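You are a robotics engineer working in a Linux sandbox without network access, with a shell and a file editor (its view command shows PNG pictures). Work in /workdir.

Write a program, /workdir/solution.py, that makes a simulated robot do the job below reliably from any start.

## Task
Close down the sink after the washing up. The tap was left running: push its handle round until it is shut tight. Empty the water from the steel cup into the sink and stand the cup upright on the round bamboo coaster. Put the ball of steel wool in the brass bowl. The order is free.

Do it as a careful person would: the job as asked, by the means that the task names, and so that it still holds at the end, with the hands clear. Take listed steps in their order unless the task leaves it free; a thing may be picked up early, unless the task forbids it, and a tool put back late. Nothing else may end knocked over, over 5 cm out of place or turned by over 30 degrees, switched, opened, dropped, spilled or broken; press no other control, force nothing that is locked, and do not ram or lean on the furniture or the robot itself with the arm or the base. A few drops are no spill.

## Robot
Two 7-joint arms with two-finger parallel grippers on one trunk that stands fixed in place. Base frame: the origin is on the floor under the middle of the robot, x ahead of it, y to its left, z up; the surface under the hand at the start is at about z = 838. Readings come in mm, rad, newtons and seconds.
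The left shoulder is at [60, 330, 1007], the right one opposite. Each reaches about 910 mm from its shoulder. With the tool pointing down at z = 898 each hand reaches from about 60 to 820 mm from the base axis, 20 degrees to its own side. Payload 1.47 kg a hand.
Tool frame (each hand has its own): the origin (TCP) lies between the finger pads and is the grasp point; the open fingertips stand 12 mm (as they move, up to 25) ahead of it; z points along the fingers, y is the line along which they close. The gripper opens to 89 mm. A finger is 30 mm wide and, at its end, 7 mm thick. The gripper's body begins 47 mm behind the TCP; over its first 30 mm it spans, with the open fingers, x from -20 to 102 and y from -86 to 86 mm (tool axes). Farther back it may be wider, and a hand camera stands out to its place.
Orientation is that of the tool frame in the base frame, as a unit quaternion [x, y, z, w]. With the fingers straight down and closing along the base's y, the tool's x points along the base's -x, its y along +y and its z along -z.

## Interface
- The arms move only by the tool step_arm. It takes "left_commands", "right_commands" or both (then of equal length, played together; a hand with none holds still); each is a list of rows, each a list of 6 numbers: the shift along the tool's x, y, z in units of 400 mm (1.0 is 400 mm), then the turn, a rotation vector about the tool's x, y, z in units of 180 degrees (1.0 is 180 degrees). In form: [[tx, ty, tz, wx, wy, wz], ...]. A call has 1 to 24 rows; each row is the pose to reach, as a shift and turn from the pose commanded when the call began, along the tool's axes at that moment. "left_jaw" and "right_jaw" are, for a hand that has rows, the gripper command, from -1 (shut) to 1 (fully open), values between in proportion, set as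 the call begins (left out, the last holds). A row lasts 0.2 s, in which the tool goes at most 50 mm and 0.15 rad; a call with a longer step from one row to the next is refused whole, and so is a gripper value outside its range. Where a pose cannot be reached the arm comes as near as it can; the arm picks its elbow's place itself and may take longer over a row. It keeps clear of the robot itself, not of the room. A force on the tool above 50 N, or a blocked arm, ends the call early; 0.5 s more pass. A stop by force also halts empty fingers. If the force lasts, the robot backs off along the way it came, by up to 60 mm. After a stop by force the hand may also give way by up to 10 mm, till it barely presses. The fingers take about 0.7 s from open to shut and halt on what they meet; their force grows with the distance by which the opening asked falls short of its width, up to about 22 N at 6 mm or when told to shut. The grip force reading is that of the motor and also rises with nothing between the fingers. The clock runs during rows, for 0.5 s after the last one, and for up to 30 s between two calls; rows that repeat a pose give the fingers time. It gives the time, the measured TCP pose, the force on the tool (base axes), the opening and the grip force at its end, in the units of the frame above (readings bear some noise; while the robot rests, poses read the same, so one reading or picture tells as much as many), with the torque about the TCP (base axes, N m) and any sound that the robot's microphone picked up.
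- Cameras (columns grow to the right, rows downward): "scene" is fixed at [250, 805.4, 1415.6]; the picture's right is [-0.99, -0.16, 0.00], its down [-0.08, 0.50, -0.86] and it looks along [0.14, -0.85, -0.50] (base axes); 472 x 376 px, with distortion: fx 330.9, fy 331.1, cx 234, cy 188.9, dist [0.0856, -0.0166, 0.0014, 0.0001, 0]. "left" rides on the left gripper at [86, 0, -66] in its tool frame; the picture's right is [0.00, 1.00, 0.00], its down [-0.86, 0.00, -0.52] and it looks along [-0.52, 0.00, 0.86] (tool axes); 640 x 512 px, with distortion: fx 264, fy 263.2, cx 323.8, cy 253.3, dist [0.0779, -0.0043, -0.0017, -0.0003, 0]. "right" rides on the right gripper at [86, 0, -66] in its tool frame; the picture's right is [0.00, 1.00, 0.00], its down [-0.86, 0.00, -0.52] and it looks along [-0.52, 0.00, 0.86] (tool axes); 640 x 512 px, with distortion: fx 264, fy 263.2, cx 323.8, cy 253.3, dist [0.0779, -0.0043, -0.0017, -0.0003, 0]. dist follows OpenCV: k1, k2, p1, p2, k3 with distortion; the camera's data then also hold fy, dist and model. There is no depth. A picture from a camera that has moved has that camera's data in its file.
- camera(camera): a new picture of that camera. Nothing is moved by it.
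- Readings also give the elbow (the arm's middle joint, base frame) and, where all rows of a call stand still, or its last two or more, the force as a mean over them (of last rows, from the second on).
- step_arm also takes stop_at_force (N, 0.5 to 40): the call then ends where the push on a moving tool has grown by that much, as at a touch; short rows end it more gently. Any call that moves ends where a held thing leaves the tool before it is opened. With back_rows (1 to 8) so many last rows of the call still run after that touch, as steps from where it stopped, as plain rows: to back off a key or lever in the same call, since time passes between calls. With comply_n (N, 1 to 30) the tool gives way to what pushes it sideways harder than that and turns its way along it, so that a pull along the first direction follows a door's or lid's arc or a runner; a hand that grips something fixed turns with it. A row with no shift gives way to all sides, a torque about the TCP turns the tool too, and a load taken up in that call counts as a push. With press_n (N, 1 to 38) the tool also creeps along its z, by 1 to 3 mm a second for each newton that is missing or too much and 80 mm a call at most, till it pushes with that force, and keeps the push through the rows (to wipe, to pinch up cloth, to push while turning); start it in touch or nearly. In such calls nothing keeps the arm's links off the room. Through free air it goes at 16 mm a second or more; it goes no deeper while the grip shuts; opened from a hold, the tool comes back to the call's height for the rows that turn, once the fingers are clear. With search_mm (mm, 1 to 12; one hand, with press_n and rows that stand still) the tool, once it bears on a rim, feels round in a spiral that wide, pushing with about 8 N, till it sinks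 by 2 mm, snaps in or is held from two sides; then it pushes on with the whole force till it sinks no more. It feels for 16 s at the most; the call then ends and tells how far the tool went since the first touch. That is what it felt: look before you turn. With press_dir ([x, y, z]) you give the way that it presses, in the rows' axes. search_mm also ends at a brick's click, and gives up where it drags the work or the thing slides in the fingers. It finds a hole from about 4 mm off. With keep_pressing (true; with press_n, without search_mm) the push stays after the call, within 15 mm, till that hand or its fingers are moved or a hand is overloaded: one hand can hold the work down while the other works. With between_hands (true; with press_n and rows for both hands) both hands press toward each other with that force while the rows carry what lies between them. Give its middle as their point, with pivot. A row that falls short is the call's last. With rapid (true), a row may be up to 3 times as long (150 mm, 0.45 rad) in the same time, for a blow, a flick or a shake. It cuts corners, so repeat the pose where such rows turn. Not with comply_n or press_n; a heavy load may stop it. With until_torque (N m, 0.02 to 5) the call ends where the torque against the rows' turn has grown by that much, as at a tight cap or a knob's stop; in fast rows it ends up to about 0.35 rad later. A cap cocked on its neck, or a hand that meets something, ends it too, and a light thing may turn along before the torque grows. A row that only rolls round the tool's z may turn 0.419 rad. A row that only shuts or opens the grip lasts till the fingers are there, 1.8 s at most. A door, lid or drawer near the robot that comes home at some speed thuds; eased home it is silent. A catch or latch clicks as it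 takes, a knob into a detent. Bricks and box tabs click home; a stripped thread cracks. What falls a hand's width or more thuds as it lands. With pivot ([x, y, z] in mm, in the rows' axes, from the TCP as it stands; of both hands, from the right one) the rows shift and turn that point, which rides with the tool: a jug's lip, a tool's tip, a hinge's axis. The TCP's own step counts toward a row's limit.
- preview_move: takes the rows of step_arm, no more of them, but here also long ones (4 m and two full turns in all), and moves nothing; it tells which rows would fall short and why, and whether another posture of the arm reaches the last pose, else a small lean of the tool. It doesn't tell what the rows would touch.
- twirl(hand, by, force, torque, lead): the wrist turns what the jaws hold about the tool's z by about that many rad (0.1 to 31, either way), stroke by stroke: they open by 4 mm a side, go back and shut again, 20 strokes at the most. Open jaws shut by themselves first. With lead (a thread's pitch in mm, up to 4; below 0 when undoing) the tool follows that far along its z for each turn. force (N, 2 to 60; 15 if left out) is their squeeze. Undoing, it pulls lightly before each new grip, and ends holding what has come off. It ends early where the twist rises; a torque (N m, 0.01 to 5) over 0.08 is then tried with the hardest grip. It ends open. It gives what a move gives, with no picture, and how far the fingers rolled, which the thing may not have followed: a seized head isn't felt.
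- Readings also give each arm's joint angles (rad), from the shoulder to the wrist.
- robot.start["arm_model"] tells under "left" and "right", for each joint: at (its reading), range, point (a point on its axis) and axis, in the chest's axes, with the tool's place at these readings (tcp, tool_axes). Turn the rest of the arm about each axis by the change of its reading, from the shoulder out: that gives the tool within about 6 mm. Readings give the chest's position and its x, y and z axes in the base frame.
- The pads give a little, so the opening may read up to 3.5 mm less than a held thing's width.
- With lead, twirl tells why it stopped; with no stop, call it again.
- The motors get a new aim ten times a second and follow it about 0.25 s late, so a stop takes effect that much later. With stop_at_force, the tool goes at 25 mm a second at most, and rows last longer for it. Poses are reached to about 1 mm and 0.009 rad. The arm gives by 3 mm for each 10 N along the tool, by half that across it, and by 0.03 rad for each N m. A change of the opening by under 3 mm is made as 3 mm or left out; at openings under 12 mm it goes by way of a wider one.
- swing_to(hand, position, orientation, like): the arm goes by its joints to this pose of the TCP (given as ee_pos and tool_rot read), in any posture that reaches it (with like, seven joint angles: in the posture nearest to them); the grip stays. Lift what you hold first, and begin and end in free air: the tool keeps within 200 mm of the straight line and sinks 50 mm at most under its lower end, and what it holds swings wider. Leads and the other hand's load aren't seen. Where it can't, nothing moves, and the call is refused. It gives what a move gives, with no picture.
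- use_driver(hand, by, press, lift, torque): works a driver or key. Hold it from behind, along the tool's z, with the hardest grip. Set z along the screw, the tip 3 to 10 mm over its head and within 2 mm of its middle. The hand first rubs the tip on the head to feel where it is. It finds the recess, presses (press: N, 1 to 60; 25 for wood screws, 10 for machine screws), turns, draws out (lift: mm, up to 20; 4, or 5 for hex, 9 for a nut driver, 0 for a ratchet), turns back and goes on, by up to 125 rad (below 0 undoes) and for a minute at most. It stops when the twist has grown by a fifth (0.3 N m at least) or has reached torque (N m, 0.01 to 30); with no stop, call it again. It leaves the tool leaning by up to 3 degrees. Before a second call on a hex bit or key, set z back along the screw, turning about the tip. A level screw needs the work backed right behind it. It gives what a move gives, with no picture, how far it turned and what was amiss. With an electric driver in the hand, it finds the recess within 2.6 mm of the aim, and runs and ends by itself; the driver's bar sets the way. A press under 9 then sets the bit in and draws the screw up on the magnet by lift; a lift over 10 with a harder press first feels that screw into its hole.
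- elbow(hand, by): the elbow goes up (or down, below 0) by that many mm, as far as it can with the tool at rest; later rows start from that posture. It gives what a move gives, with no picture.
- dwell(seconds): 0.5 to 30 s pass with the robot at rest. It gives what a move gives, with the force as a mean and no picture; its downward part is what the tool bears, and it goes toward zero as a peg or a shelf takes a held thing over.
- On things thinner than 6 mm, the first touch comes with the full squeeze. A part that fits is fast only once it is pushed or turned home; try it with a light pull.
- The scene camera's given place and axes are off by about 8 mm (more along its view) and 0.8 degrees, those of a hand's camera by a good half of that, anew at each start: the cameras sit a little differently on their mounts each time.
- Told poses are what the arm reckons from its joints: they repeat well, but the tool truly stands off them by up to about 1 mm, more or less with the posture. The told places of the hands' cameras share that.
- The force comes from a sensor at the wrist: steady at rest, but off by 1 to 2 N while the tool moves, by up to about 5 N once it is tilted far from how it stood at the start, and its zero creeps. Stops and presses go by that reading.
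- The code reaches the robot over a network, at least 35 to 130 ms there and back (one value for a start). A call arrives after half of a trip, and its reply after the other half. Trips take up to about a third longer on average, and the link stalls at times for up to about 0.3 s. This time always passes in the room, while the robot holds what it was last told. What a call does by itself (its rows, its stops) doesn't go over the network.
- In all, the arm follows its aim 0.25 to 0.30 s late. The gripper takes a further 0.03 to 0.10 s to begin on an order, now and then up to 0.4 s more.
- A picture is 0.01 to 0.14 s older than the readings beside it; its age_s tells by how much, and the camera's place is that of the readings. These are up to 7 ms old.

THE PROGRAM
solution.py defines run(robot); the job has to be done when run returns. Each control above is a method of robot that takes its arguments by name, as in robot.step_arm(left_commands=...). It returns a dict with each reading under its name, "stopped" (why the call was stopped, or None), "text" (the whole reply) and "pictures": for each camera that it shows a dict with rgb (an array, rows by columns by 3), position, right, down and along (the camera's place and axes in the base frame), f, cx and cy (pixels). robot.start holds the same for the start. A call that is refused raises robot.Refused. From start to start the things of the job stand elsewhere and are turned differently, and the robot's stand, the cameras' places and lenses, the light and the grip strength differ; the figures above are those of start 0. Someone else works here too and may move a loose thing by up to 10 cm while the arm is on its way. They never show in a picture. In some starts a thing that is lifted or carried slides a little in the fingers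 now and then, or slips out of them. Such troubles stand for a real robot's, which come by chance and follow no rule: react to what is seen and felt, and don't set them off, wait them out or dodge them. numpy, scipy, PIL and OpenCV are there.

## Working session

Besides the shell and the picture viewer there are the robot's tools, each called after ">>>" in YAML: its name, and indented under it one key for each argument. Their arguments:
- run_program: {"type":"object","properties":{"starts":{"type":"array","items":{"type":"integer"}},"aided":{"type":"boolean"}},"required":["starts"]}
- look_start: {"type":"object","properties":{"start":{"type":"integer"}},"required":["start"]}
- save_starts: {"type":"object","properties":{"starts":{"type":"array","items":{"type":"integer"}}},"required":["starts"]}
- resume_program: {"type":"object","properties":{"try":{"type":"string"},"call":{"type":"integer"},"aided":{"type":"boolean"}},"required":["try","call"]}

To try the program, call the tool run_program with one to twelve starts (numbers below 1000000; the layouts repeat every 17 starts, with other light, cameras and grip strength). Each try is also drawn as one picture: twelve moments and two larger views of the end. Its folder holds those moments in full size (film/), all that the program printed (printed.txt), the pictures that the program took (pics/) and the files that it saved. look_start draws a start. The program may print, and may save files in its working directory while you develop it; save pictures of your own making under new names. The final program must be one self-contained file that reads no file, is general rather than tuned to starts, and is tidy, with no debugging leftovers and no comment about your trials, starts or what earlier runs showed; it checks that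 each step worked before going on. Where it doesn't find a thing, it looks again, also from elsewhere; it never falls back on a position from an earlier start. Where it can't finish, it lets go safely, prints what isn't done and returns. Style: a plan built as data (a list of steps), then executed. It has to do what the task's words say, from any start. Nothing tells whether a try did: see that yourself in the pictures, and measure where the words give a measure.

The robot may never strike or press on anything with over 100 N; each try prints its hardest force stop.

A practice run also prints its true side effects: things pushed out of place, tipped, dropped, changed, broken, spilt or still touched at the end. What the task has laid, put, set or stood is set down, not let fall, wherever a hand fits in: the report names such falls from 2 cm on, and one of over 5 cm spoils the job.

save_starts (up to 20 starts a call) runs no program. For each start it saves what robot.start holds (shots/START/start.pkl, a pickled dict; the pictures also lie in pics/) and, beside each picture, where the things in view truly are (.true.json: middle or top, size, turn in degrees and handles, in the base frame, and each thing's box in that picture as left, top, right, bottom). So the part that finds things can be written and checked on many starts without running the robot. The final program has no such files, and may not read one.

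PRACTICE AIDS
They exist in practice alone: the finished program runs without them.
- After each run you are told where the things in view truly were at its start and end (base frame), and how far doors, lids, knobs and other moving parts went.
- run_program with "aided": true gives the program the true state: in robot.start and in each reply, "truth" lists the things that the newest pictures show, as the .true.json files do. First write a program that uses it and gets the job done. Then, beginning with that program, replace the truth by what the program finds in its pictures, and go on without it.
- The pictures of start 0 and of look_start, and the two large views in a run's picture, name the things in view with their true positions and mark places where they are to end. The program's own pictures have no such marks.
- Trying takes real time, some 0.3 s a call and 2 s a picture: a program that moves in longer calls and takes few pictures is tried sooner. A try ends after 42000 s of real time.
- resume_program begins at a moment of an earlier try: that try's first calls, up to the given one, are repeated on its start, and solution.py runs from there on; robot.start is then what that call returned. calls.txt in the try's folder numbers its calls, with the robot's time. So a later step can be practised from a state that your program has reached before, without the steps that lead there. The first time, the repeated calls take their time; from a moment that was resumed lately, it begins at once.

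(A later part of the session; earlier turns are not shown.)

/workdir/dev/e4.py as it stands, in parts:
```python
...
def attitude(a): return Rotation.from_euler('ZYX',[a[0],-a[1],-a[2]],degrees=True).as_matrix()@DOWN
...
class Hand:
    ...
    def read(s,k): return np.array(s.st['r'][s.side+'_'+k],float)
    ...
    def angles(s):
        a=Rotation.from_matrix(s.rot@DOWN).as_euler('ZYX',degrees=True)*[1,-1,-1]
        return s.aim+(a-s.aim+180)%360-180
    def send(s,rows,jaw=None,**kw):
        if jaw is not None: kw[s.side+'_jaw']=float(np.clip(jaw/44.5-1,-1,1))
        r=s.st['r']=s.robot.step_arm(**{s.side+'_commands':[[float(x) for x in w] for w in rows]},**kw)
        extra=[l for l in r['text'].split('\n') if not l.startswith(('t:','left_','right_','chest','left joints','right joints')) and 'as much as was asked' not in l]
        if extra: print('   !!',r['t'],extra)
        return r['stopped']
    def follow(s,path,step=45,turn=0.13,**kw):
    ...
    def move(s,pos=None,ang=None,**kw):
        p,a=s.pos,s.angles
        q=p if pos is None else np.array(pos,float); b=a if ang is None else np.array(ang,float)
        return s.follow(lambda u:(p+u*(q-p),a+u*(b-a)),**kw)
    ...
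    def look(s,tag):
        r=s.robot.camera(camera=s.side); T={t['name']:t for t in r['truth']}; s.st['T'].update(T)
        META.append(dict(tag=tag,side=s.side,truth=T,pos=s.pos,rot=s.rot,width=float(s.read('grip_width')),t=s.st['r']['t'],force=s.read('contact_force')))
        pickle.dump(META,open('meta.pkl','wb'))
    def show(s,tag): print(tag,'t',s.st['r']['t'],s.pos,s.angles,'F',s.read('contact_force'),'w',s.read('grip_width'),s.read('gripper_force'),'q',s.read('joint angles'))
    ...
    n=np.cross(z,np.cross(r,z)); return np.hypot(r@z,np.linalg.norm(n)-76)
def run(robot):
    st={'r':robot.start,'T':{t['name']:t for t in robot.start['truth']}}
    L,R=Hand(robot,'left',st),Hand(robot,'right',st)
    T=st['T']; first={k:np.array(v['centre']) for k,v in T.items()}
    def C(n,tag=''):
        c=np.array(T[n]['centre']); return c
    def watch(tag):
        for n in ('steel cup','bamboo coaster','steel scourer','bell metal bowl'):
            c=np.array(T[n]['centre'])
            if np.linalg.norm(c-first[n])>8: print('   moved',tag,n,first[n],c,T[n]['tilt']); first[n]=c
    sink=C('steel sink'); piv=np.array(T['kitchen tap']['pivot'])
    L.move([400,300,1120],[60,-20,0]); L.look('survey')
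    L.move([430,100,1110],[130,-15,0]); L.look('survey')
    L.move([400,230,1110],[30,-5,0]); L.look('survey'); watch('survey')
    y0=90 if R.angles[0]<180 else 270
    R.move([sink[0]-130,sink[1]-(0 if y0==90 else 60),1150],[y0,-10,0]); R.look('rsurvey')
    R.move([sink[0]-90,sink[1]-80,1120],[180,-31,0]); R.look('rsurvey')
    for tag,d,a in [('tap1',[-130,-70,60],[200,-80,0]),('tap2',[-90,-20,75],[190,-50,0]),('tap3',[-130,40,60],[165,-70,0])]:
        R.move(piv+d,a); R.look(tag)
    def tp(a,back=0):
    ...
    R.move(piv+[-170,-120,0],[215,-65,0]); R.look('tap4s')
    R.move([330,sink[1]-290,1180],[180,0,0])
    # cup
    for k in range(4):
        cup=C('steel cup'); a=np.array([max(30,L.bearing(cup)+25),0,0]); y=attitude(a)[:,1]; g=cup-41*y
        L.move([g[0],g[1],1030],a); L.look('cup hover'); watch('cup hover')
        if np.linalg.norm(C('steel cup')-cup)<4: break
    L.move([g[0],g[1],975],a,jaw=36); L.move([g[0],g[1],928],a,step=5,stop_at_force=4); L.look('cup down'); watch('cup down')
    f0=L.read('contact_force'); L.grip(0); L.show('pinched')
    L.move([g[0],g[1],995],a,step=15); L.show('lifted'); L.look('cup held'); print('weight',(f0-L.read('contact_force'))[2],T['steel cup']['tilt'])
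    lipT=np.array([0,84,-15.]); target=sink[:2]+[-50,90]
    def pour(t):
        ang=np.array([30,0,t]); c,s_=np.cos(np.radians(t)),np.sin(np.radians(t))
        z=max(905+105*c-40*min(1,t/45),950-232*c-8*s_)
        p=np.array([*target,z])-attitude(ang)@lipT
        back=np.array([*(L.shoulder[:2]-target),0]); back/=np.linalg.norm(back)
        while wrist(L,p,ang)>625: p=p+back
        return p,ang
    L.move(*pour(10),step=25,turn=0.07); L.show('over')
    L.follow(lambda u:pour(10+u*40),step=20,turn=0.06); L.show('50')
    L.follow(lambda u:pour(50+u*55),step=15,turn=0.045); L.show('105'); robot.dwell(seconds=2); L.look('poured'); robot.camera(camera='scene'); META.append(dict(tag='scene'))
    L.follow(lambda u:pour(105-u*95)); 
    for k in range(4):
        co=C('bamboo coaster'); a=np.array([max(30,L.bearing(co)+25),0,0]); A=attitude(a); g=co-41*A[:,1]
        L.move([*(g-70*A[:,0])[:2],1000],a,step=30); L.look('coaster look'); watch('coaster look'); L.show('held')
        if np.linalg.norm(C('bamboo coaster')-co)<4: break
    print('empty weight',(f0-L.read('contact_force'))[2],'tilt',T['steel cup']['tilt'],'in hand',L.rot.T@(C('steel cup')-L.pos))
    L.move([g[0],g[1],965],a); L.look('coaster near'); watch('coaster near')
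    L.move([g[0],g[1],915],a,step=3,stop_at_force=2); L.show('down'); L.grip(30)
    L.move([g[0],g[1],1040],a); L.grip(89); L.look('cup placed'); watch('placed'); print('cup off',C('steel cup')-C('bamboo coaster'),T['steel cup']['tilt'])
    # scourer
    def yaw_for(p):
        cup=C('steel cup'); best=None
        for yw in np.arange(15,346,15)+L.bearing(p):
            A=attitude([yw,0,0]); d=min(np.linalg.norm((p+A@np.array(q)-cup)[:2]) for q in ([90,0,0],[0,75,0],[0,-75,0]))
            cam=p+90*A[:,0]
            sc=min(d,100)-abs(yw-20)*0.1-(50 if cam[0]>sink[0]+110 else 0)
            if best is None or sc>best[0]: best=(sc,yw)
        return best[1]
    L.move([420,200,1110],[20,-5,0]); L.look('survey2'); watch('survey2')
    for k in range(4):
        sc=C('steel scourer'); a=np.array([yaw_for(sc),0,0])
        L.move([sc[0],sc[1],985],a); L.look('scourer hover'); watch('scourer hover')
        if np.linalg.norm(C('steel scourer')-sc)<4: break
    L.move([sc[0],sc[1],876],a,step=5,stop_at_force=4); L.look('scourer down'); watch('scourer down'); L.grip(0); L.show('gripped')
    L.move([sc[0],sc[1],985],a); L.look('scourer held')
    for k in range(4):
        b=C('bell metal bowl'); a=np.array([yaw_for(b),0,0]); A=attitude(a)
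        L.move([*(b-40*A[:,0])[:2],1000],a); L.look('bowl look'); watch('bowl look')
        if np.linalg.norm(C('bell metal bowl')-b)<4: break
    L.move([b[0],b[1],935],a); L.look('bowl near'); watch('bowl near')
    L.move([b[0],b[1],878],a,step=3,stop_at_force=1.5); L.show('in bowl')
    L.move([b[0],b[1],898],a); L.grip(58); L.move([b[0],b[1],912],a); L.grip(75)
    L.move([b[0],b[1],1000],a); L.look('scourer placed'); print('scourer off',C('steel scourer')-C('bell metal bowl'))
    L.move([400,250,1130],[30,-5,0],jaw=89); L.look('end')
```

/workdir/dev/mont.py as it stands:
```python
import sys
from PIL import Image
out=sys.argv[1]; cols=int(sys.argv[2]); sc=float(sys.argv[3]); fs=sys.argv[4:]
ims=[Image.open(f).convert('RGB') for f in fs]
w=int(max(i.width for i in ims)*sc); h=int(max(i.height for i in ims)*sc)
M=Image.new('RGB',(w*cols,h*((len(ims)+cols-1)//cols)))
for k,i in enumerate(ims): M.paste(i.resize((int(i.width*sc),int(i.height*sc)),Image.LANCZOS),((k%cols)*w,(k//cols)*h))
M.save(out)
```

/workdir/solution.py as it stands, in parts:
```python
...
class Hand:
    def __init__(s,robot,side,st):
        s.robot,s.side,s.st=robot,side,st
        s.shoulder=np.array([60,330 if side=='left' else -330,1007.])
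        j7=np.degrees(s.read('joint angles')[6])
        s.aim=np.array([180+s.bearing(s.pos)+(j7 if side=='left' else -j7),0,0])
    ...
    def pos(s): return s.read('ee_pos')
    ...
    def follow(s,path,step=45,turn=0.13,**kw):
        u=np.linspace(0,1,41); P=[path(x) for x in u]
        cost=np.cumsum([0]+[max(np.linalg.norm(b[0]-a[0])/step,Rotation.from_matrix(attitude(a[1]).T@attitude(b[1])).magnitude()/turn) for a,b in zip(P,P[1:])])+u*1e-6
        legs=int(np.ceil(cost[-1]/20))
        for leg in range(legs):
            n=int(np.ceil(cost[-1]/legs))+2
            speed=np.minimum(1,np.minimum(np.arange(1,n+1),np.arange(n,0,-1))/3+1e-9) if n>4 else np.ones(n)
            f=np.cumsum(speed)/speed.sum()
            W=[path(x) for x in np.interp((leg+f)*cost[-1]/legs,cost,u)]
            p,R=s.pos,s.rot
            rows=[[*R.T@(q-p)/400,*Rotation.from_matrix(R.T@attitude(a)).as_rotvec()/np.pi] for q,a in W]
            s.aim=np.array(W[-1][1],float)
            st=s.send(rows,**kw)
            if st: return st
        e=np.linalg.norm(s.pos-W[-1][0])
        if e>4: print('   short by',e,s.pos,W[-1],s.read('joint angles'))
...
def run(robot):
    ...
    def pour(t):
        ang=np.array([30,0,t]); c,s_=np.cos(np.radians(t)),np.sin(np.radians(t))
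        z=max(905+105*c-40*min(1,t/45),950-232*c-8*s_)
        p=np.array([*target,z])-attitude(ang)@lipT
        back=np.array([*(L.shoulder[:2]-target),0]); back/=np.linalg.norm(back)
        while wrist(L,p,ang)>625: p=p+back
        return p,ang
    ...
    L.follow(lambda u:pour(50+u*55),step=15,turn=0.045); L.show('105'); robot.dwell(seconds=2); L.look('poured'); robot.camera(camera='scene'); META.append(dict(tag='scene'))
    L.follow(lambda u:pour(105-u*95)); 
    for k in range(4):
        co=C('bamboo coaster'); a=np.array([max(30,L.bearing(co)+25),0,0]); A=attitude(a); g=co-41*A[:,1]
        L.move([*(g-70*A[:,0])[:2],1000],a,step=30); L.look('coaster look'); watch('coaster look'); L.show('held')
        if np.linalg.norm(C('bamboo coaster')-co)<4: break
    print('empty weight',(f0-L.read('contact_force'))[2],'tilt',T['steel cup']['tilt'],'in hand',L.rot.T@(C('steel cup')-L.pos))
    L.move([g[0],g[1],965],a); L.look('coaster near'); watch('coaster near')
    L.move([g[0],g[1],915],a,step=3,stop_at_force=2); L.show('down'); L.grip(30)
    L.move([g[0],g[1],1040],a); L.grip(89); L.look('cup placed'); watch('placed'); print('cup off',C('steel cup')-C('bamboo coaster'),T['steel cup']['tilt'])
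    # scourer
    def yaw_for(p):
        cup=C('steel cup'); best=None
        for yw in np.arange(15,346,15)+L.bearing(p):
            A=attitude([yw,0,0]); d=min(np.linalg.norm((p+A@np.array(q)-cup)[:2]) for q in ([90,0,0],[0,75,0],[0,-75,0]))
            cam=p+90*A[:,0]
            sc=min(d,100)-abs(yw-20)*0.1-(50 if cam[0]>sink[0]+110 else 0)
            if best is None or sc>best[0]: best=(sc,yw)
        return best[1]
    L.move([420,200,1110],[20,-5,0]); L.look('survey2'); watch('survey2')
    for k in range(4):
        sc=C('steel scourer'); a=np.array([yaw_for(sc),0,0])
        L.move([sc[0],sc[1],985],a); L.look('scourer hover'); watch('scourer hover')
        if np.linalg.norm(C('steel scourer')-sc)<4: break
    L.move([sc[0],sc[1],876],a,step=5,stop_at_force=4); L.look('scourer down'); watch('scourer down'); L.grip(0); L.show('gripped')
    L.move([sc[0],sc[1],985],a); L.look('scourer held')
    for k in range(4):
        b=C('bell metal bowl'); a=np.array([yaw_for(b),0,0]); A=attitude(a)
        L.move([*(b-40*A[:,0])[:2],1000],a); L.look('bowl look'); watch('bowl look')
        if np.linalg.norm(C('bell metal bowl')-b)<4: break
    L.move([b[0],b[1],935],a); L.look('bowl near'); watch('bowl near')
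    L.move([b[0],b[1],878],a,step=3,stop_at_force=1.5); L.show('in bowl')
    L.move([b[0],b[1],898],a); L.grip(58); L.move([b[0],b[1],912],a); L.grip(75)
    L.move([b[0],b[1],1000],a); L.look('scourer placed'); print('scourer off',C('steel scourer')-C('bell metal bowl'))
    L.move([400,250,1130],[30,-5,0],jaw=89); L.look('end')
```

View /workdir/pics/a.png

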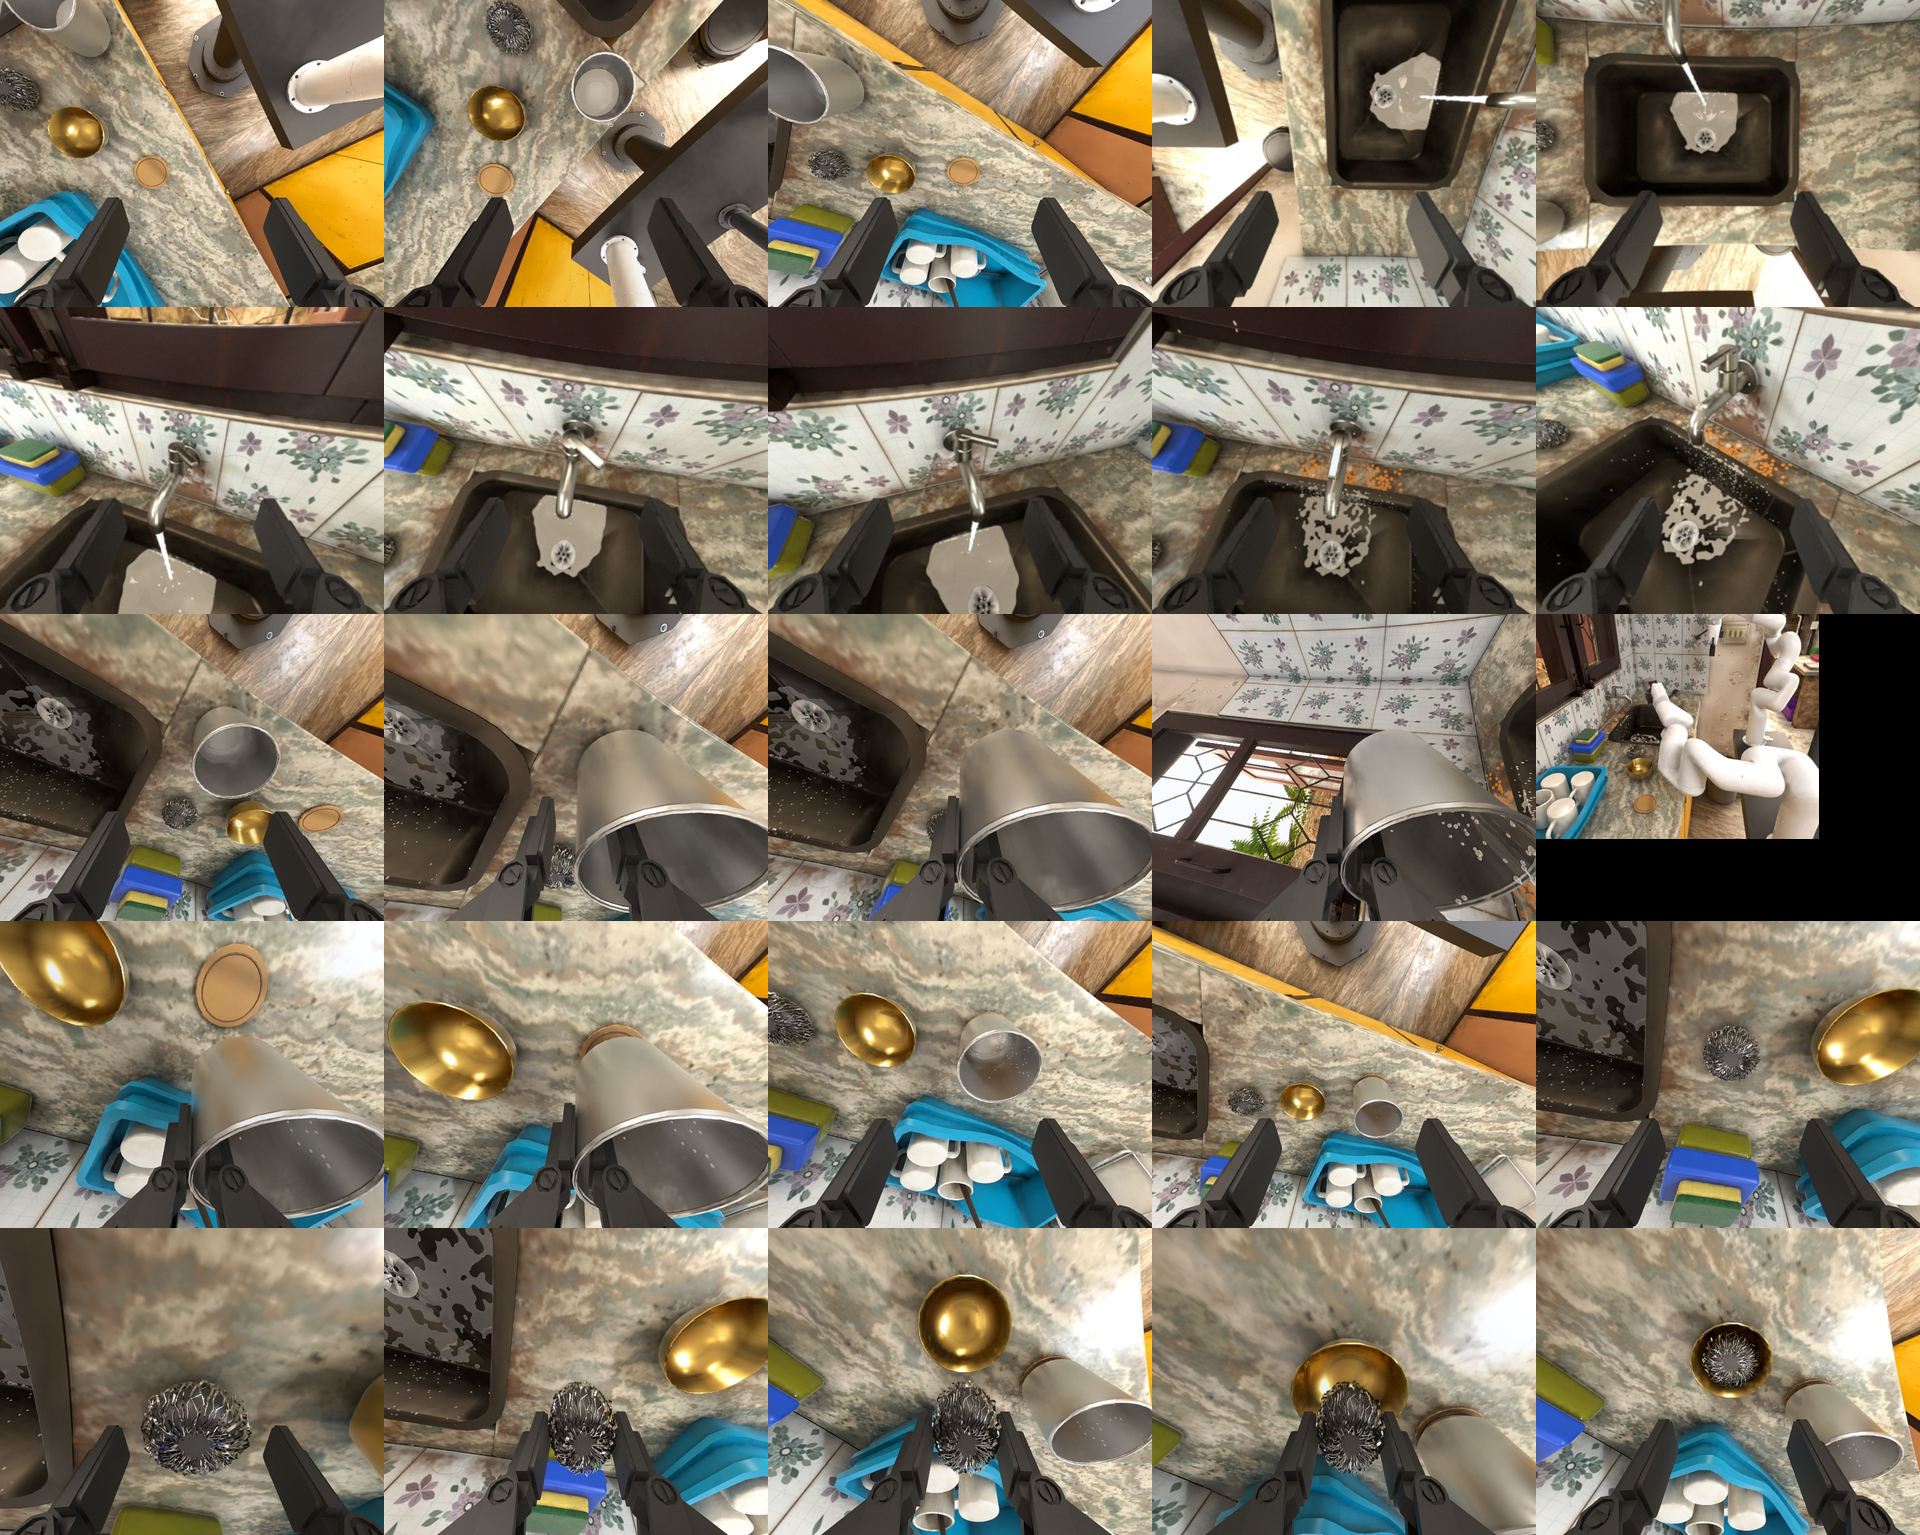

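```bash
cd /workdir; python3 - <<'E'
s=open('dev/e4.py').read()
head=s[:s.index('def run(robot):')]
open('dev/head4.py','w').write(head)
E
cat > dev/e5.py <<'E'
def run(robot):
    st={'r':robot.start,'T':{t['name']:t for t in robot.start['truth']}}
    L,R=Hand(robot,'left',st),Hand(robot,'right',st)
    T=st['T']; piv=np.array(T['kitchen tap']['pivot']); sink=np.array(T['steel sink']['centre'])
    R.move([sink[0]-90,sink[1]-80,1120],[180,-31,0]); R.show('a')
    def tp(a,back=0):
        ang=np.array([180+max(a,0)*0.55,-55,0]); A=Rotation.from_euler('z',a,degrees=True).as_matrix()
        return np.array([piv[0],piv[1],1037])+A@np.array([-26,-13,0])-attitude(ang)[:,2]*(24+back),ang
    R.move(*tp(82,70),jaw=0); R.show('pre'); R.move(*tp(82),stop_at_force=6); R.show('at tap')
    a0=82
    for a in (68,60,50,40,30,20,12):
        R.follow(lambda u:tp(a0+u*(a-a0)),step=5); a0=a; R.show('swept'); R.look('x'); print(T['kitchen tap']['now'])
        robot.dwell(seconds=4); R.look('x')
    p,a=tp(0); R.move(p+[0,14,0],a,step=2,stop_at_force=15); R.show('tight'); 
    R.move(*tp(20),step=10); R.move(*tp(20,80))
    R.move(piv+[-170,-120,0],[215,-65,0],jaw=89); R.look('tap4s')
E
cat dev/head4.py dev/e5.py > solution.py
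```

```text
(no output)
```

>>> run_program:
  starts: [7]
  aided: true

```text
start 7: the program ran to its end; ended at 65 s after 37 calls; force stops 0; side effects: spilled 8 ml or g; picture: runs/006_start7/film.png
truly, at the start (base frame, mm): kitchen tap middle [845.0, -312.0, 1033.0], turned to 55.0 degrees (shut 0.0, open 90.0); steel cup middle [463.0, 8.0, 891.0], turned 155.0 degrees; steel sink middle [660.0, -305.0, 755.0], turned -90.0 degrees; bamboo coaster middle [516.0, 300.0, 841.0], turned -74.0 degrees; steel scourer middle [643.0, 30.0, 855.0], turned -94.0 degrees; bell metal bowl middle [581.0, 157.0, 861.0], turned 19.0 degrees
truly, at the end (base frame, mm): kitchen tap middle [842.0, -305.0, 1033.0], turned to -0.0 degrees (shut 0.0, open 90.0); steel cup middle [463.0, 8.0, 891.0], turned 155.0 degrees; steel sink middle [660.0, -305.0, 755.0], turned -90.0 degrees; bamboo coaster middle [516.0, 300.0, 841.0], turned -74.0 degrees; steel scourer middle [643.0, 30.0, 855.0], turned -94.0 degrees; bell metal bowl middle [581.0, 157.0, 861.0], turned 19.0 degrees; kitchen right window bolt middle [871.0, -121.0, 1128.0], slid to 32.0 (shut 0.0, open 32.0)
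truly, parts that move: kitchen tap turns from 0 (shut) to 90 (open) degrees: 55 at the start, -0 to 55 on the way, -0 at the end; kitchen right window bolt slides from 0 (shut) to 32 (open) mm: 32 at the start, 32 to 32 on the way, 32 at the end; kitchen left window bolt slides from 0 (shut) to 32 (open) mm: 32 at the start, 32 to 32 on the way, 32 at the end
a t 7.2 [ 569.9 -385.4 1121.1] [180.  -31.3  -0.4] F [-0.3  1.3 -1.2] w 88.7 0.0 q [ 0.3 -0.3 -0.4  2.1 -0.1  0.8 -0. ]
pre t 9.8 [ 805.6 -387.9 1091.1] [224.9 -55.    0.4] F [-0.5  0.7 -1.4] w 0.0 22.2 q [-0.   0.7 -0.5  1.1  1.3  1.2 -1.5]
at tap t 13.2 [ 845.1 -345.9 1050.4] [224.7 -55.1   0.4] F [-0.7  0.5 -1.5] w 0.0 23.2 q [ 0.   0.8 -0.5  1.   1.3  1.1 -1.5]
swept t 14.8 [ 837.9 -347.9 1051.8] [217.5 -55.1  -0.8] F [ 6.2 -1.  -1.3] w 0.0 23.0 q [ 0.2  0.7 -0.5  1.2  1.3  0.9 -1.4]
50.3
swept t 21.0 [ 832.3 -345.7 1051.6] [213.7 -54.9  -0.7] F [ 6.  -0.9  0.2] w 0.0 22.3 q [ 0.2  0.7 -0.5  1.3  1.3  0.9 -1.4]
42.0
swept t 27.3 [ 825.1 -343.5 1050.8] [207.2 -54.7   0.3] F [ 4.  -1.9 -0.7] w 0.0 22.9 q [ 0.3  0.6 -0.5  1.4  1.3  0.7 -1.4]
32.7
swept t 33.6 [ 819.6 -340.3 1050.2] [202.1 -55.2   0. ] F [ 3.3 -3.2 -1. ] w 0.0 22.2 q [ 0.3  0.6 -0.6  1.5  1.3  0.6 -1.3]
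25.5
swept t 39.9 [ 815.3 -335.9 1050.1] [196.  -55.1   0.3] F [ 1.9 -3.6 -1.6] w 0.0 22.7 q [ 0.4  0.5 -0.6  1.5  1.3  0.5 -1.2]
17.4
swept t 46.2 [ 810.8 -331.7 1050.2] [191.1 -55.   -0.5] F [ 4.6 -4.4 -2.3] w 0.0 22.6 q [ 0.5  0.5 -0.6  1.6  1.3  0.4 -1.1]
10.7
swept t 52.5 [ 807.7 -326.9 1050.9] [186.2 -54.7   0. ] F [ 3.8 -6.  -2.8] w 0.0 22.5 q [ 0.6  0.5 -0.7  1.6  1.2  0.3 -1. ]
3.2
tight t 60.4 [ 805.2 -323.7 1051.2] [181.3 -55.3  -1.2] F [-0.3  0.8 -1.5] w 0.0 22.4 q [ 0.7  0.6 -0.7  1.6  1.1  0.2 -0.8]
```

```bash
cd /workdir; python3 dev/mont.py pics/a.png 5 0.6 $(ls runs/006_start7/pics/*.png | grep -v 000_ | head -25)
```

```text
(no output)
```

View /workdir/pics/a.png

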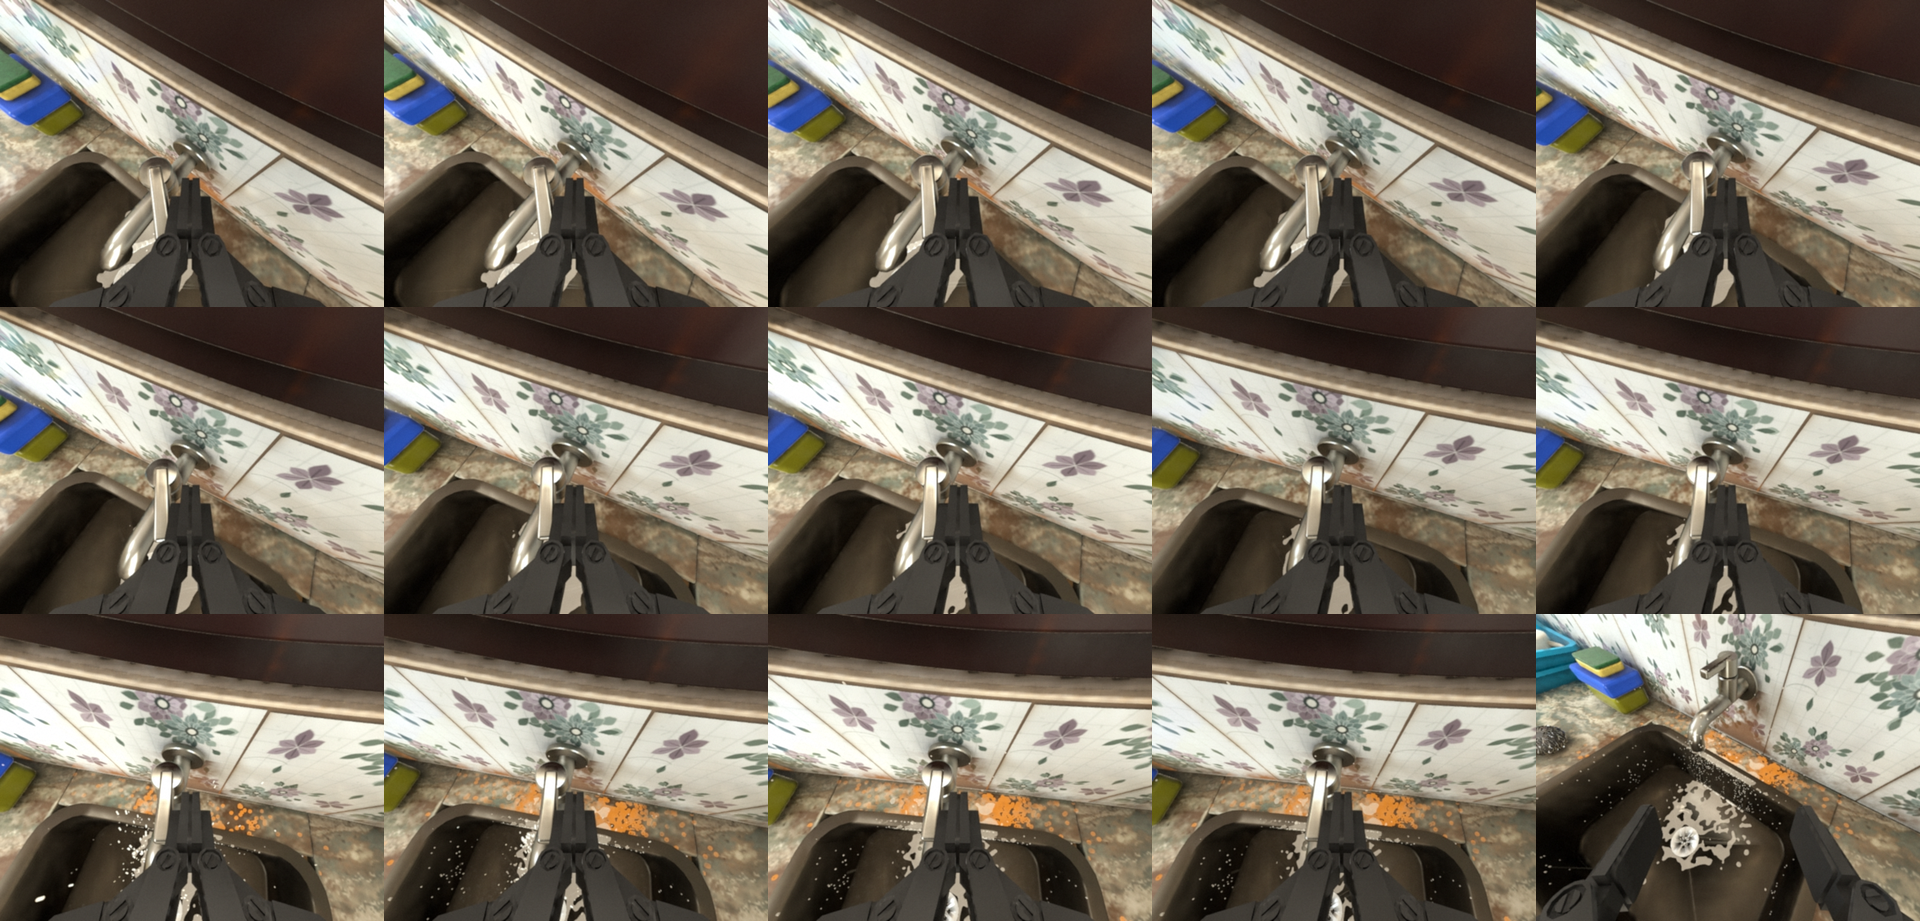

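```bash
cd /workdir; python3 - <<'E'
s=open('dev/e4.py').read()
a=s.index("    L.move([400,300,1120]"); b=s.index("    # cup\n")
s=s[:a]+'''    sx,sy=sink[:2]
    L.move([sx-110,sy+520,1120],[55,-20,0]); L.look('survey')
    L.move([sx-110,sy+330,1110],[130,-15,0]); L.look('survey')
    L.move([sx-130,sy+440,1110],[20,-8,0]); L.look('survey'); watch('survey')
    y0=110 if R.angles[0]<180 else 250
    R.move([sx-130,sy-(0 if y0<180 else 60),1130],[y0,-10,0]); R.look('rsurvey')
    R.move([sx-120,sy-100,1120],[180,-31,0]); R.look('rsurvey')
    for tag,d,a in [('tap3',[-130,40,50],[170,-55,0]),('tap2',[-85,-15,80],[190,-50,0]),('tap1',[-130,-100,20],[215,-55,0])]:
        R.move(piv+d,a); R.look(tag)
    def tp(a,back=0):
        b=max(a,0)
        ang=np.array([180+b*0.55,-55,0]); A=Rotation.from_euler('z',b,degrees=True).as_matrix()
        return np.array([piv[0],piv[1],1037])+A@np.array([-26,-13+(b-a)*0.7,0])-attitude(ang)[:,2]*(24+back),ang
    R.move(*tp(80,70),jaw=0); R.move(*tp(80),stop_at_force=6); R.show('at tap')
    R.follow(lambda u:tp(80-u*105),step=6,stop_at_force=22); R.show('swept'); print('elbow',R.read('elbow'),R.pos-piv)
    R.move(*tp(20),step=10); R.move(*tp(20,80))
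    R.move(piv+[-85,-15,80],[190,-50,0],jaw=89); R.look('tap2s'); print('tap',T['kitchen tap']['now'])
    R.move(piv+[-130,-100,20],[215,-55,0]); R.look('tap1s')
    R.move([330,sink[1]-290,1180],[180,0,0])
'''+s[b:]
s=s.replace("L.move([420,200,1110],[20,-5,0])","L.move([sx-90,sy+380,1110],[20,-8,0])").replace("L.move([400,250,1130],[30,-5,0],jaw=89)","L.move([sx-130,sy+440,1110],[20,-8,0],jaw=89)")
s=s.replace("        extra=[l for","        Q.append((s.side,r['t'],r[s.side+'_joint angles'],r[s.side+'_elbow'])); pickle.dump(Q,open('q.pkl','wb'))\n        extra=[l for").replace("META=[]","META=[];Q=[]")
s=s.replace("if np.linalg.norm(c-first[n])>8:","if np.linalg.norm(c-first[n])>8 and abs(c[2]-first[n][2])<3:")
for t in ("L.show('pinched')","L.show('lifted'); ","L.show('over')","L.show('50')","L.show('held')","R.show('at tap')"): s=s.replace(t,"pass; " if t.endswith(' ') else "pass")
s=s.replace("L.show('105');","L.show('105'); print('elbow',L.read('elbow'));")
open('dev/e6.py','w').write(s); open('solution.py','w').write(s)
E
```

```text
(no output)
```

>>> run_program:
  starts: [7,9,12]
  aided: true

```text
start 7: the program ran to its end; ended at 120 s after 74 calls; force stops 0; side effects: none; picture: runs/007_start7/film.png
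truly, at the start (base frame, mm): kitchen tap middle [845.0, -312.0, 1033.0], turned to 55.0 degrees (shut 0.0, open 90.0); steel cup middle [463.0, 8.0, 891.0], turned 155.0 degrees; steel sink middle [660.0, -305.0, 755.0], turned -90.0 degrees; bamboo coaster middle [516.0, 300.0, 841.0], turned -74.0 degrees; steel scourer middle [643.0, 30.0, 855.0], turned -94.0 degrees; bell metal bowl middle [581.0, 157.0, 861.0], turned 19.0 degrees
truly, at the end (base frame, mm): kitchen tap middle [842.0, -305.0, 1033.0], turned to 0.0 degrees (shut 0.0, open 90.0); steel cup middle [517.0, 298.0, 897.0], turned 156.0 degrees; steel sink middle [660.0, -305.0, 755.0], turned -90.0 degrees; bamboo coaster middle [516.0, 300.0, 841.0], turned -74.0 degrees; steel scourer middle [581.0, 156.0, 865.0], turned -47.0 degrees; bell metal bowl middle [582.0, 156.0, 861.0], turned 19.0 degrees; white mug middle [727.0, 320.0, 887.0], turned 80.0 degrees; sponge middle [838.0, 55.0, 938.0]; kitchen left window bolt middle [871.0, -18.0, 1128.0], slid to 32.0 (shut 0.0, open 32.0); dish soap dispenser middle [838.0, 55.0, 882.0], turned -90.0 degrees; white mug middle [824.0, 308.0, 887.0], turned -50.0 degrees; white mug middle [720.0, 440.0, 887.0], turned 90.0 degrees; kitchen right window bolt middle [871.0, -121.0, 1128.0], slid to 32.0 (shut 0.0, open 32.0); wooden spatula middle [801.0, 440.0, 954.0], turned 91.0 degrees; white mug middle [816.0, 413.0, 887.0], turned 40.0 degrees
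truly, parts that move: kitchen tap turns from 0 (shut) to 90 (open) degrees: 55 at the start, -0 to 55 on the way, 0 at the end; kitchen left window bolt slides from 0 (shut) to 32 (open) mm: 32 at the start, 32 to 32 on the way, 32 at the end; kitchen right window bolt slides from 0 (shut) to 32 (open) mm: 32 at the start, 32 to 32 on the way, 32 at the end; kitchen right window turns from 0 (shut) to 85 (open) degrees: 0 at the start, 0 to 0 on the way, 0 at the end; kitchen light switch turns from 0 (shut) to 22 (open) degrees: 22 at the start, 22 to 22 on the way, 22 at the end; exhaust fan switch turns from 0 (shut) to 22 (open) degrees: 0 at the start, 0 to 0 on the way, 0 at the end; wash shed light switch turns from 0 (shut) to 22 (open) degrees: 22 at the start, 22 to 22 on the way, 22 at the end; yard light switch turns from 0 (shut) to 22 (open) degrees: 0 at the start, 0 to 0 on the way, 0 at the end
   short by 23.503389599896238 [ 804.5 -324.  1050.4] (array([ 804.3, -300.5, 1050.8]), array([180., -55.,   0.])) [ 0.3  0.4 -0.3  1.7  0.3  0.  -0.2]
swept t 32.6 [ 804.5 -324.  1050.4] [178.6 -55.3  -0.6] F [  1.9 -17.   -1.7] w 0.0 22.4 q [ 0.3  0.4 -0.3  1.7  0.3  0.  -0.2]
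elbow [ 230.1 -299.1 1249.9] [-45.5 -19.   25.4]
   short by 4.311161211810408 [ 808.8 -326.  1050.9] (array([ 810.7, -329.9, 1050.8]), array([191., -55.,   0.])) [-0.2  0.5  0.3  1.7  0.4  0.1 -0.6]
   short by 18.50952614261984 [ 748.7 -324.  1096.5] (array([ 746.4, -342.4, 1096.7]), array([191., -55.,   0.])) [-0.4  0.2  0.4  1.9  0.6  0.2 -0.7]
tap 0.0
weight 2.3 1
105 t 65.8 [ 606.7 -208.8 1087.3] [ 29.9  -0.1 104.9] F [ 1.5  0.9 -1.5] w 8.1 28.0 q [-0.1  1.5  1.5  1.6 -0.6 -0.6 -2.6]
elbow [ 356.   296.9 1012.2]
empty weight 1.2 tilt 1 in hand [-0.2 39.5 38.1]
down t 81.9 [536.5 264.  934.7] [30.3  0.1 -0.2] F [-0.1 -0.3 -0.6] w 8.1 27.4 q [ 0.4  0.1 -0.3  2.1  0.   1.  -2.5]
cup off [ 1. -2. 56.] 0
gripped t 100.3 [643.4  29.9 877.5] [17.4  0.1 -0.2] F [-0.3  0.1  2.6] w 44.3 24.4 q [ 0.6  0.7 -0.1  1.2  0.1  1.2 -2.4]
in bowl t 110.7 [581.8 156.7 888.2] [56.5 -0.3  0.1] F [-0.4 -0.3 -0.5] w 44.0 23.6 q [ 0.6  0.4 -0.3  1.8  0.1  1.  -1.9]
scourer off [-1.  0.  4.]

start 9: the program ran to its end; ended at 119 s after 74 calls; force stops 0; side effects: none; picture: runs/007_start9/film.png
truly, at the start (base frame, mm): kitchen tap middle [745.0, -162.0, 1033.0], turned to 55.0 degrees (shut 0.0, open 90.0); steel cup middle [475.0, 311.0, 891.0], turned -178.0 degrees; steel sink middle [560.0, -155.0, 755.0], turned -90.0 degrees; bamboo coaster middle [357.0, 315.0, 841.0], turned 7.0 degrees; steel scourer middle [573.0, 117.0, 855.0], turned 147.0 degrees; bell metal bowl middle [602.0, 292.0, 861.0], turned -168.0 degrees; kitchen left window bolt middle [771.0, 132.0, 1128.0], slid to 32.0 (shut 0.0, open 32.0)
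truly, at the end (base frame, mm): kitchen tap middle [742.0, -155.0, 1033.0], turned to -0.0 degrees (shut 0.0, open 90.0); steel cup middle [358.0, 313.0, 897.0], turned 176.0 degrees; steel sink middle [560.0, -155.0, 755.0], turned -90.0 degrees; bamboo coaster middle [357.0, 315.0, 841.0], turned 7.0 degrees; steel scourer middle [602.0, 293.0, 865.0], turned 153.0 degrees; bell metal bowl middle [602.0, 292.0, 861.0], turned -168.0 degrees; white mug middle [627.0, 470.0, 887.0], turned 80.0 degrees; sponge middle [738.0, 205.0, 938.0]; kitchen left window bolt middle [771.0, 132.0, 1128.0], slid to 32.0 (shut 0.0, open 32.0); dish soap dispenser middle [738.0, 205.0, 882.0], turned -90.0 degrees; white mug middle [724.0, 458.0, 887.0], turned -50.0 degrees; white mug middle [620.0, 590.0, 887.0], turned 90.0 degrees; kitchen right window bolt middle [771.0, 29.0, 1128.0], slid to 32.0 (shut 0.0, open 32.0); wooden spatula middle [701.0, 590.0, 954.0], turned 91.0 degrees
truly, parts that move: kitchen tap turns from 0 (shut) to 90 (open) degrees: 55 at the start, -0 to 55 on the way, -0 at the end; kitchen left window bolt slides from 0 (shut) to 32 (open) mm: 32 at the start, 32 to 32 on the way, 32 at the end; kitchen right window bolt slides from 0 (shut) to 32 (open) mm: 32 at the start, 32 to 32 on the way, 32 at the end; kitchen right window turns from 0 (shut) to 85 (open) degrees: 0 at the start, 0 to 0 on the way, 0 at the end; kitchen light switch turns from 0 (shut) to 22 (open) degrees: 22 at the start, 22 to 22 on the way, 22 at the end; yard light switch turns from 0 (shut) to 22 (open) degrees: 0 at the start, 0 to 0 on the way, 0 at the end; exhaust fan switch turns from 0 (shut) to 22 (open) degrees: 0 at the start, 0 to 0 on the way, 0 at the end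; wash shed light switch turns from 0 (shut) to 22 (open) degrees: 22 at the start, 22 to 22 on the way, 22 at the end
swept t 32.1 [ 704.8 -174.5 1050.1] [179.8 -54.5  -0.8] F [ 0.2 -1.8 -1. ] w 0.0 17.6 q [ 1.3  0.4 -1.1  2.   0.2  0.   0.2]
elbow [ 137.8 -214.9 1270.1] [-45.2 -19.5  25.1]
tap -0.0
weight 2.2 1
105 t 67.0 [ 506.2  -58.  1086.8] [ 29.9   0.  105. ] F [-0.9 -0.3 -0.2] w 5.5 22.5 q [-0.5  1.   1.2  2.3 -0.7 -1.1 -2.1]
elbow [ 311.   408.  1147.1]
empty weight 1.3 tilt 1 in hand [ 1.1 39.1 38.3]
down t 82.5 [377.6 279.8 934.9] [29.9  0.   0. ] F [ 0.  -0.1 -1.1] w 5.2 21.7 q [-0.1 -0.5  0.3  2.6  0.1  1.  -2.6]
cup off [ 1. -2. 56.] 0
gripped t 99.7 [573.5 117.  876.6] [22.1  0.  -0.1] F [-0.3 -0.1  0.1] w 51.4 18.4 q [ 0.1  0.4  0.4  1.8 -0.2  1.  -2.2]
in bowl t 109.8 [602.1 292.3 888. ] [26.  -0.1  0.2] F [0.2 0.1 0.2] w 43.3 19.2 q [-0.2  0.3  0.3  1.9 -0.1  1.  -2.5]
scourer off [0. 1. 4.]

start 12: the program ran to its end; ended at 118 s after 74 calls; force stops 0; side effects: none; picture: runs/007_start12/film.png
truly, at the start (base frame, mm): kitchen tap middle [845.0, -212.0, 1033.0], turned to 55.0 degrees (shut 0.0, open 90.0); steel cup middle [443.0, 91.0, 891.0], turned 161.0 degrees; steel sink middle [660.0, -205.0, 755.0], turned -90.0 degrees; bamboo coaster middle [524.0, 291.0, 841.0], turned -69.0 degrees; steel scourer middle [573.0, 85.0, 855.0], turned 79.0 degrees; bell metal bowl middle [649.0, 229.0, 861.0], turned 176.0 degrees
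truly, at the end (base frame, mm): kitchen tap middle [842.0, -205.0, 1033.0], turned to 0.0 degrees (shut 0.0, open 90.0); steel cup middle [526.0, 290.0, 897.0], turned 160.0 degrees; steel sink middle [660.0, -205.0, 755.0], turned -90.0 degrees; bamboo coaster middle [524.0, 291.0, 841.0], turned -69.0 degrees; steel scourer middle [649.0, 230.0, 865.0], turned 78.0 degrees; bell metal bowl middle [648.0, 228.0, 861.0], turned 176.0 degrees; kitchen light switch middle [241.0, -694.0, 1262.0], turned to 22.0 degrees (shut 0.0, open 22.0); yard light switch middle [209.0, -694.0, 1264.0], turned to 0.0 degrees (shut 0.0, open 22.0); exhaust fan switch middle [177.0, -694.0, 1264.0], turned to 0.0 degrees (shut 0.0, open 22.0); wash shed light switch middle [145.0, -694.0, 1262.0], turned to 22.0 degrees (shut 0.0, open 22.0); white mug middle [727.0, 420.0, 887.0], turned 80.0 degrees; sponge middle [838.0, 155.0, 938.0]; kitchen left window bolt middle [871.0, 82.0, 1128.0], slid to 32.0 (shut 0.0, open 32.0); dish soap dispenser middle [838.0, 155.0, 882.0], turned -90.0 degrees; white mug middle [824.0, 408.0, 887.0], turned -50.0 degrees; white mug middle [720.0, 540.0, 887.0], turned 90.0 degrees
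truly, parts that move: kitchen tap turns from 0 (shut) to 90 (open) degrees: 55 at the start, -0 to 55 on the way, 0 at the end; kitchen left window bolt slides from 0 (shut) to 32 (open) mm: 32 at the start, 32 to 32 on the way, 32 at the end; kitchen right window bolt slides from 0 (shut) to 32 (open) mm: 32 at the start, 32 to 32 on the way, 32 at the end; kitchen right window turns from 0 (shut) to 85 (open) degrees: 0 at the start, 0 to 0 on the way, 0 at the end; kitchen light switch turns from 0 (shut) to 22 (open) degrees: 22 at the start, 22 to 22 on the way, 22 at the end; yard light switch turns from 0 (shut) to 22 (open) degrees: 0 at the start, 0 to 0 on the way, 0 at the end; exhaust fan switch turns from 0 (shut) to 22 (open) degrees: 0 at the start, 0 to 0 on the way, 0 at the end; wash shed light switch turns from 0 (shut) to 22 (open) degrees: 22 at the start, 22 to 22 on the way, 22 at the end
   short by 23.525380424199525 [ 805.4 -224.  1050.5] (array([ 804.3, -200.5, 1050.8]), array([180., -55.,   0.])) [ 0.6  0.5 -0.6  1.7  0.1  0.1  0.2]
swept t 32.7 [ 805.4 -224.  1050.5] [179.2 -55.3  -1. ] F [  0.3 -21.4   1.4] w 0.0 19.2 q [ 0.6  0.5 -0.6  1.7  0.1  0.1  0.2]
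elbow [ 226.2 -243.9 1238.1] [-44.6 -19.   25.5]
   short by 20.068674814809874 [ 746.8 -222.3 1096.8] (array([ 746.4, -242.4, 1096.7]), array([191., -55.,   0.])) [ 0.1  0.2  0.1  1.9  0.3  0.1 -0.3]
tap 0.0
weight 2.4000000000000004 1
105 t 65.7 [ 606.2 -109.5 1087.7] [ 30.    0.2 104.7] F [-0.4 -4.8 -0.4] w 7.7 24.1 q [-0.4  1.6  1.5  2.  -0.6 -0.6 -2.6]
elbow [ 349.8  395.9 1009.2]
empty weight 1.7 tilt 1 in hand [-1.  40.1 37.8]
down t 81.0 [544.5 255.  934.4] [30.2  0.1 -0.2] F [ 0.1 -0.7 -0.1] w 7.7 23.8 q [ 0.1  0.1  0.   2.  -0.   1.  -2.5]
cup off [ 2. -1. 56.] 0
gripped t 98.3 [573.1  84.3 876.2] [19.3 -0.   0.2] F [ 0.1 -0.1  0.1] w 50.4 20.3 q [ 0.3  0.4  0.2  1.8 -0.1  1.  -2.3]
in bowl t 108.3 [649.9 228.8 886.4] [20.4 -0.   0.2] F [0.5 0.  0.2] w 42.7 22.3 q [ 0.1  0.5  0.1  1.6 -0.   1.  -2.6]
scourer off [1. 2. 4.]
```

```bash
cd /workdir; python3 - <<'E'
s=open('dev/e6.py').read()
s=s.replace("ang=np.array([180+b*0.55,-55,0])","ang=np.array([208+b*0.21,-55,0])").replace("np.array([-26,-13+(b-a)*0.7,0])","np.array([-27,-13+(b-a)*0.7,0])")
s=s.replace("tp(80-u*105)","tp(80-u*115)").replace("stop_at_force=22","stop_at_force=20")
s=s.replace("            p,R=s.pos,s.rot\n","            p,R=(s.pos if s.cmd is None or np.linalg.norm(s.cmd-s.pos)<3 else s.cmd),s.rot\n")
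s=s.replace("            if st: return st\n","            s.cmd=None if st else W[-1][0]\n            if st: return st\n").replace("s.robot,s.side,s.st=robot,side,st","s.robot,s.side,s.st,s.cmd=robot,side,st,None")
s=s.replace("950-232*c-8*s_","965-232*c-8*s_")
s=s.replace("L.show('105'); print('elbow',L.read('elbow'));","").replace("L.show('gripped')","pass").replace("L.show('down');","").replace("L.show('in bowl')","print('bowl z',L.pos[2])").replace("R.show('swept'); print('elbow',R.read('elbow'),R.pos-piv)","print('swept',R.pos-piv,R.read('contact_force'),R.read('joint angles'))")
open('dev/e7.py','w').write(s); open('solution.py','w').write(s)
E
```

```text
(no output)
```

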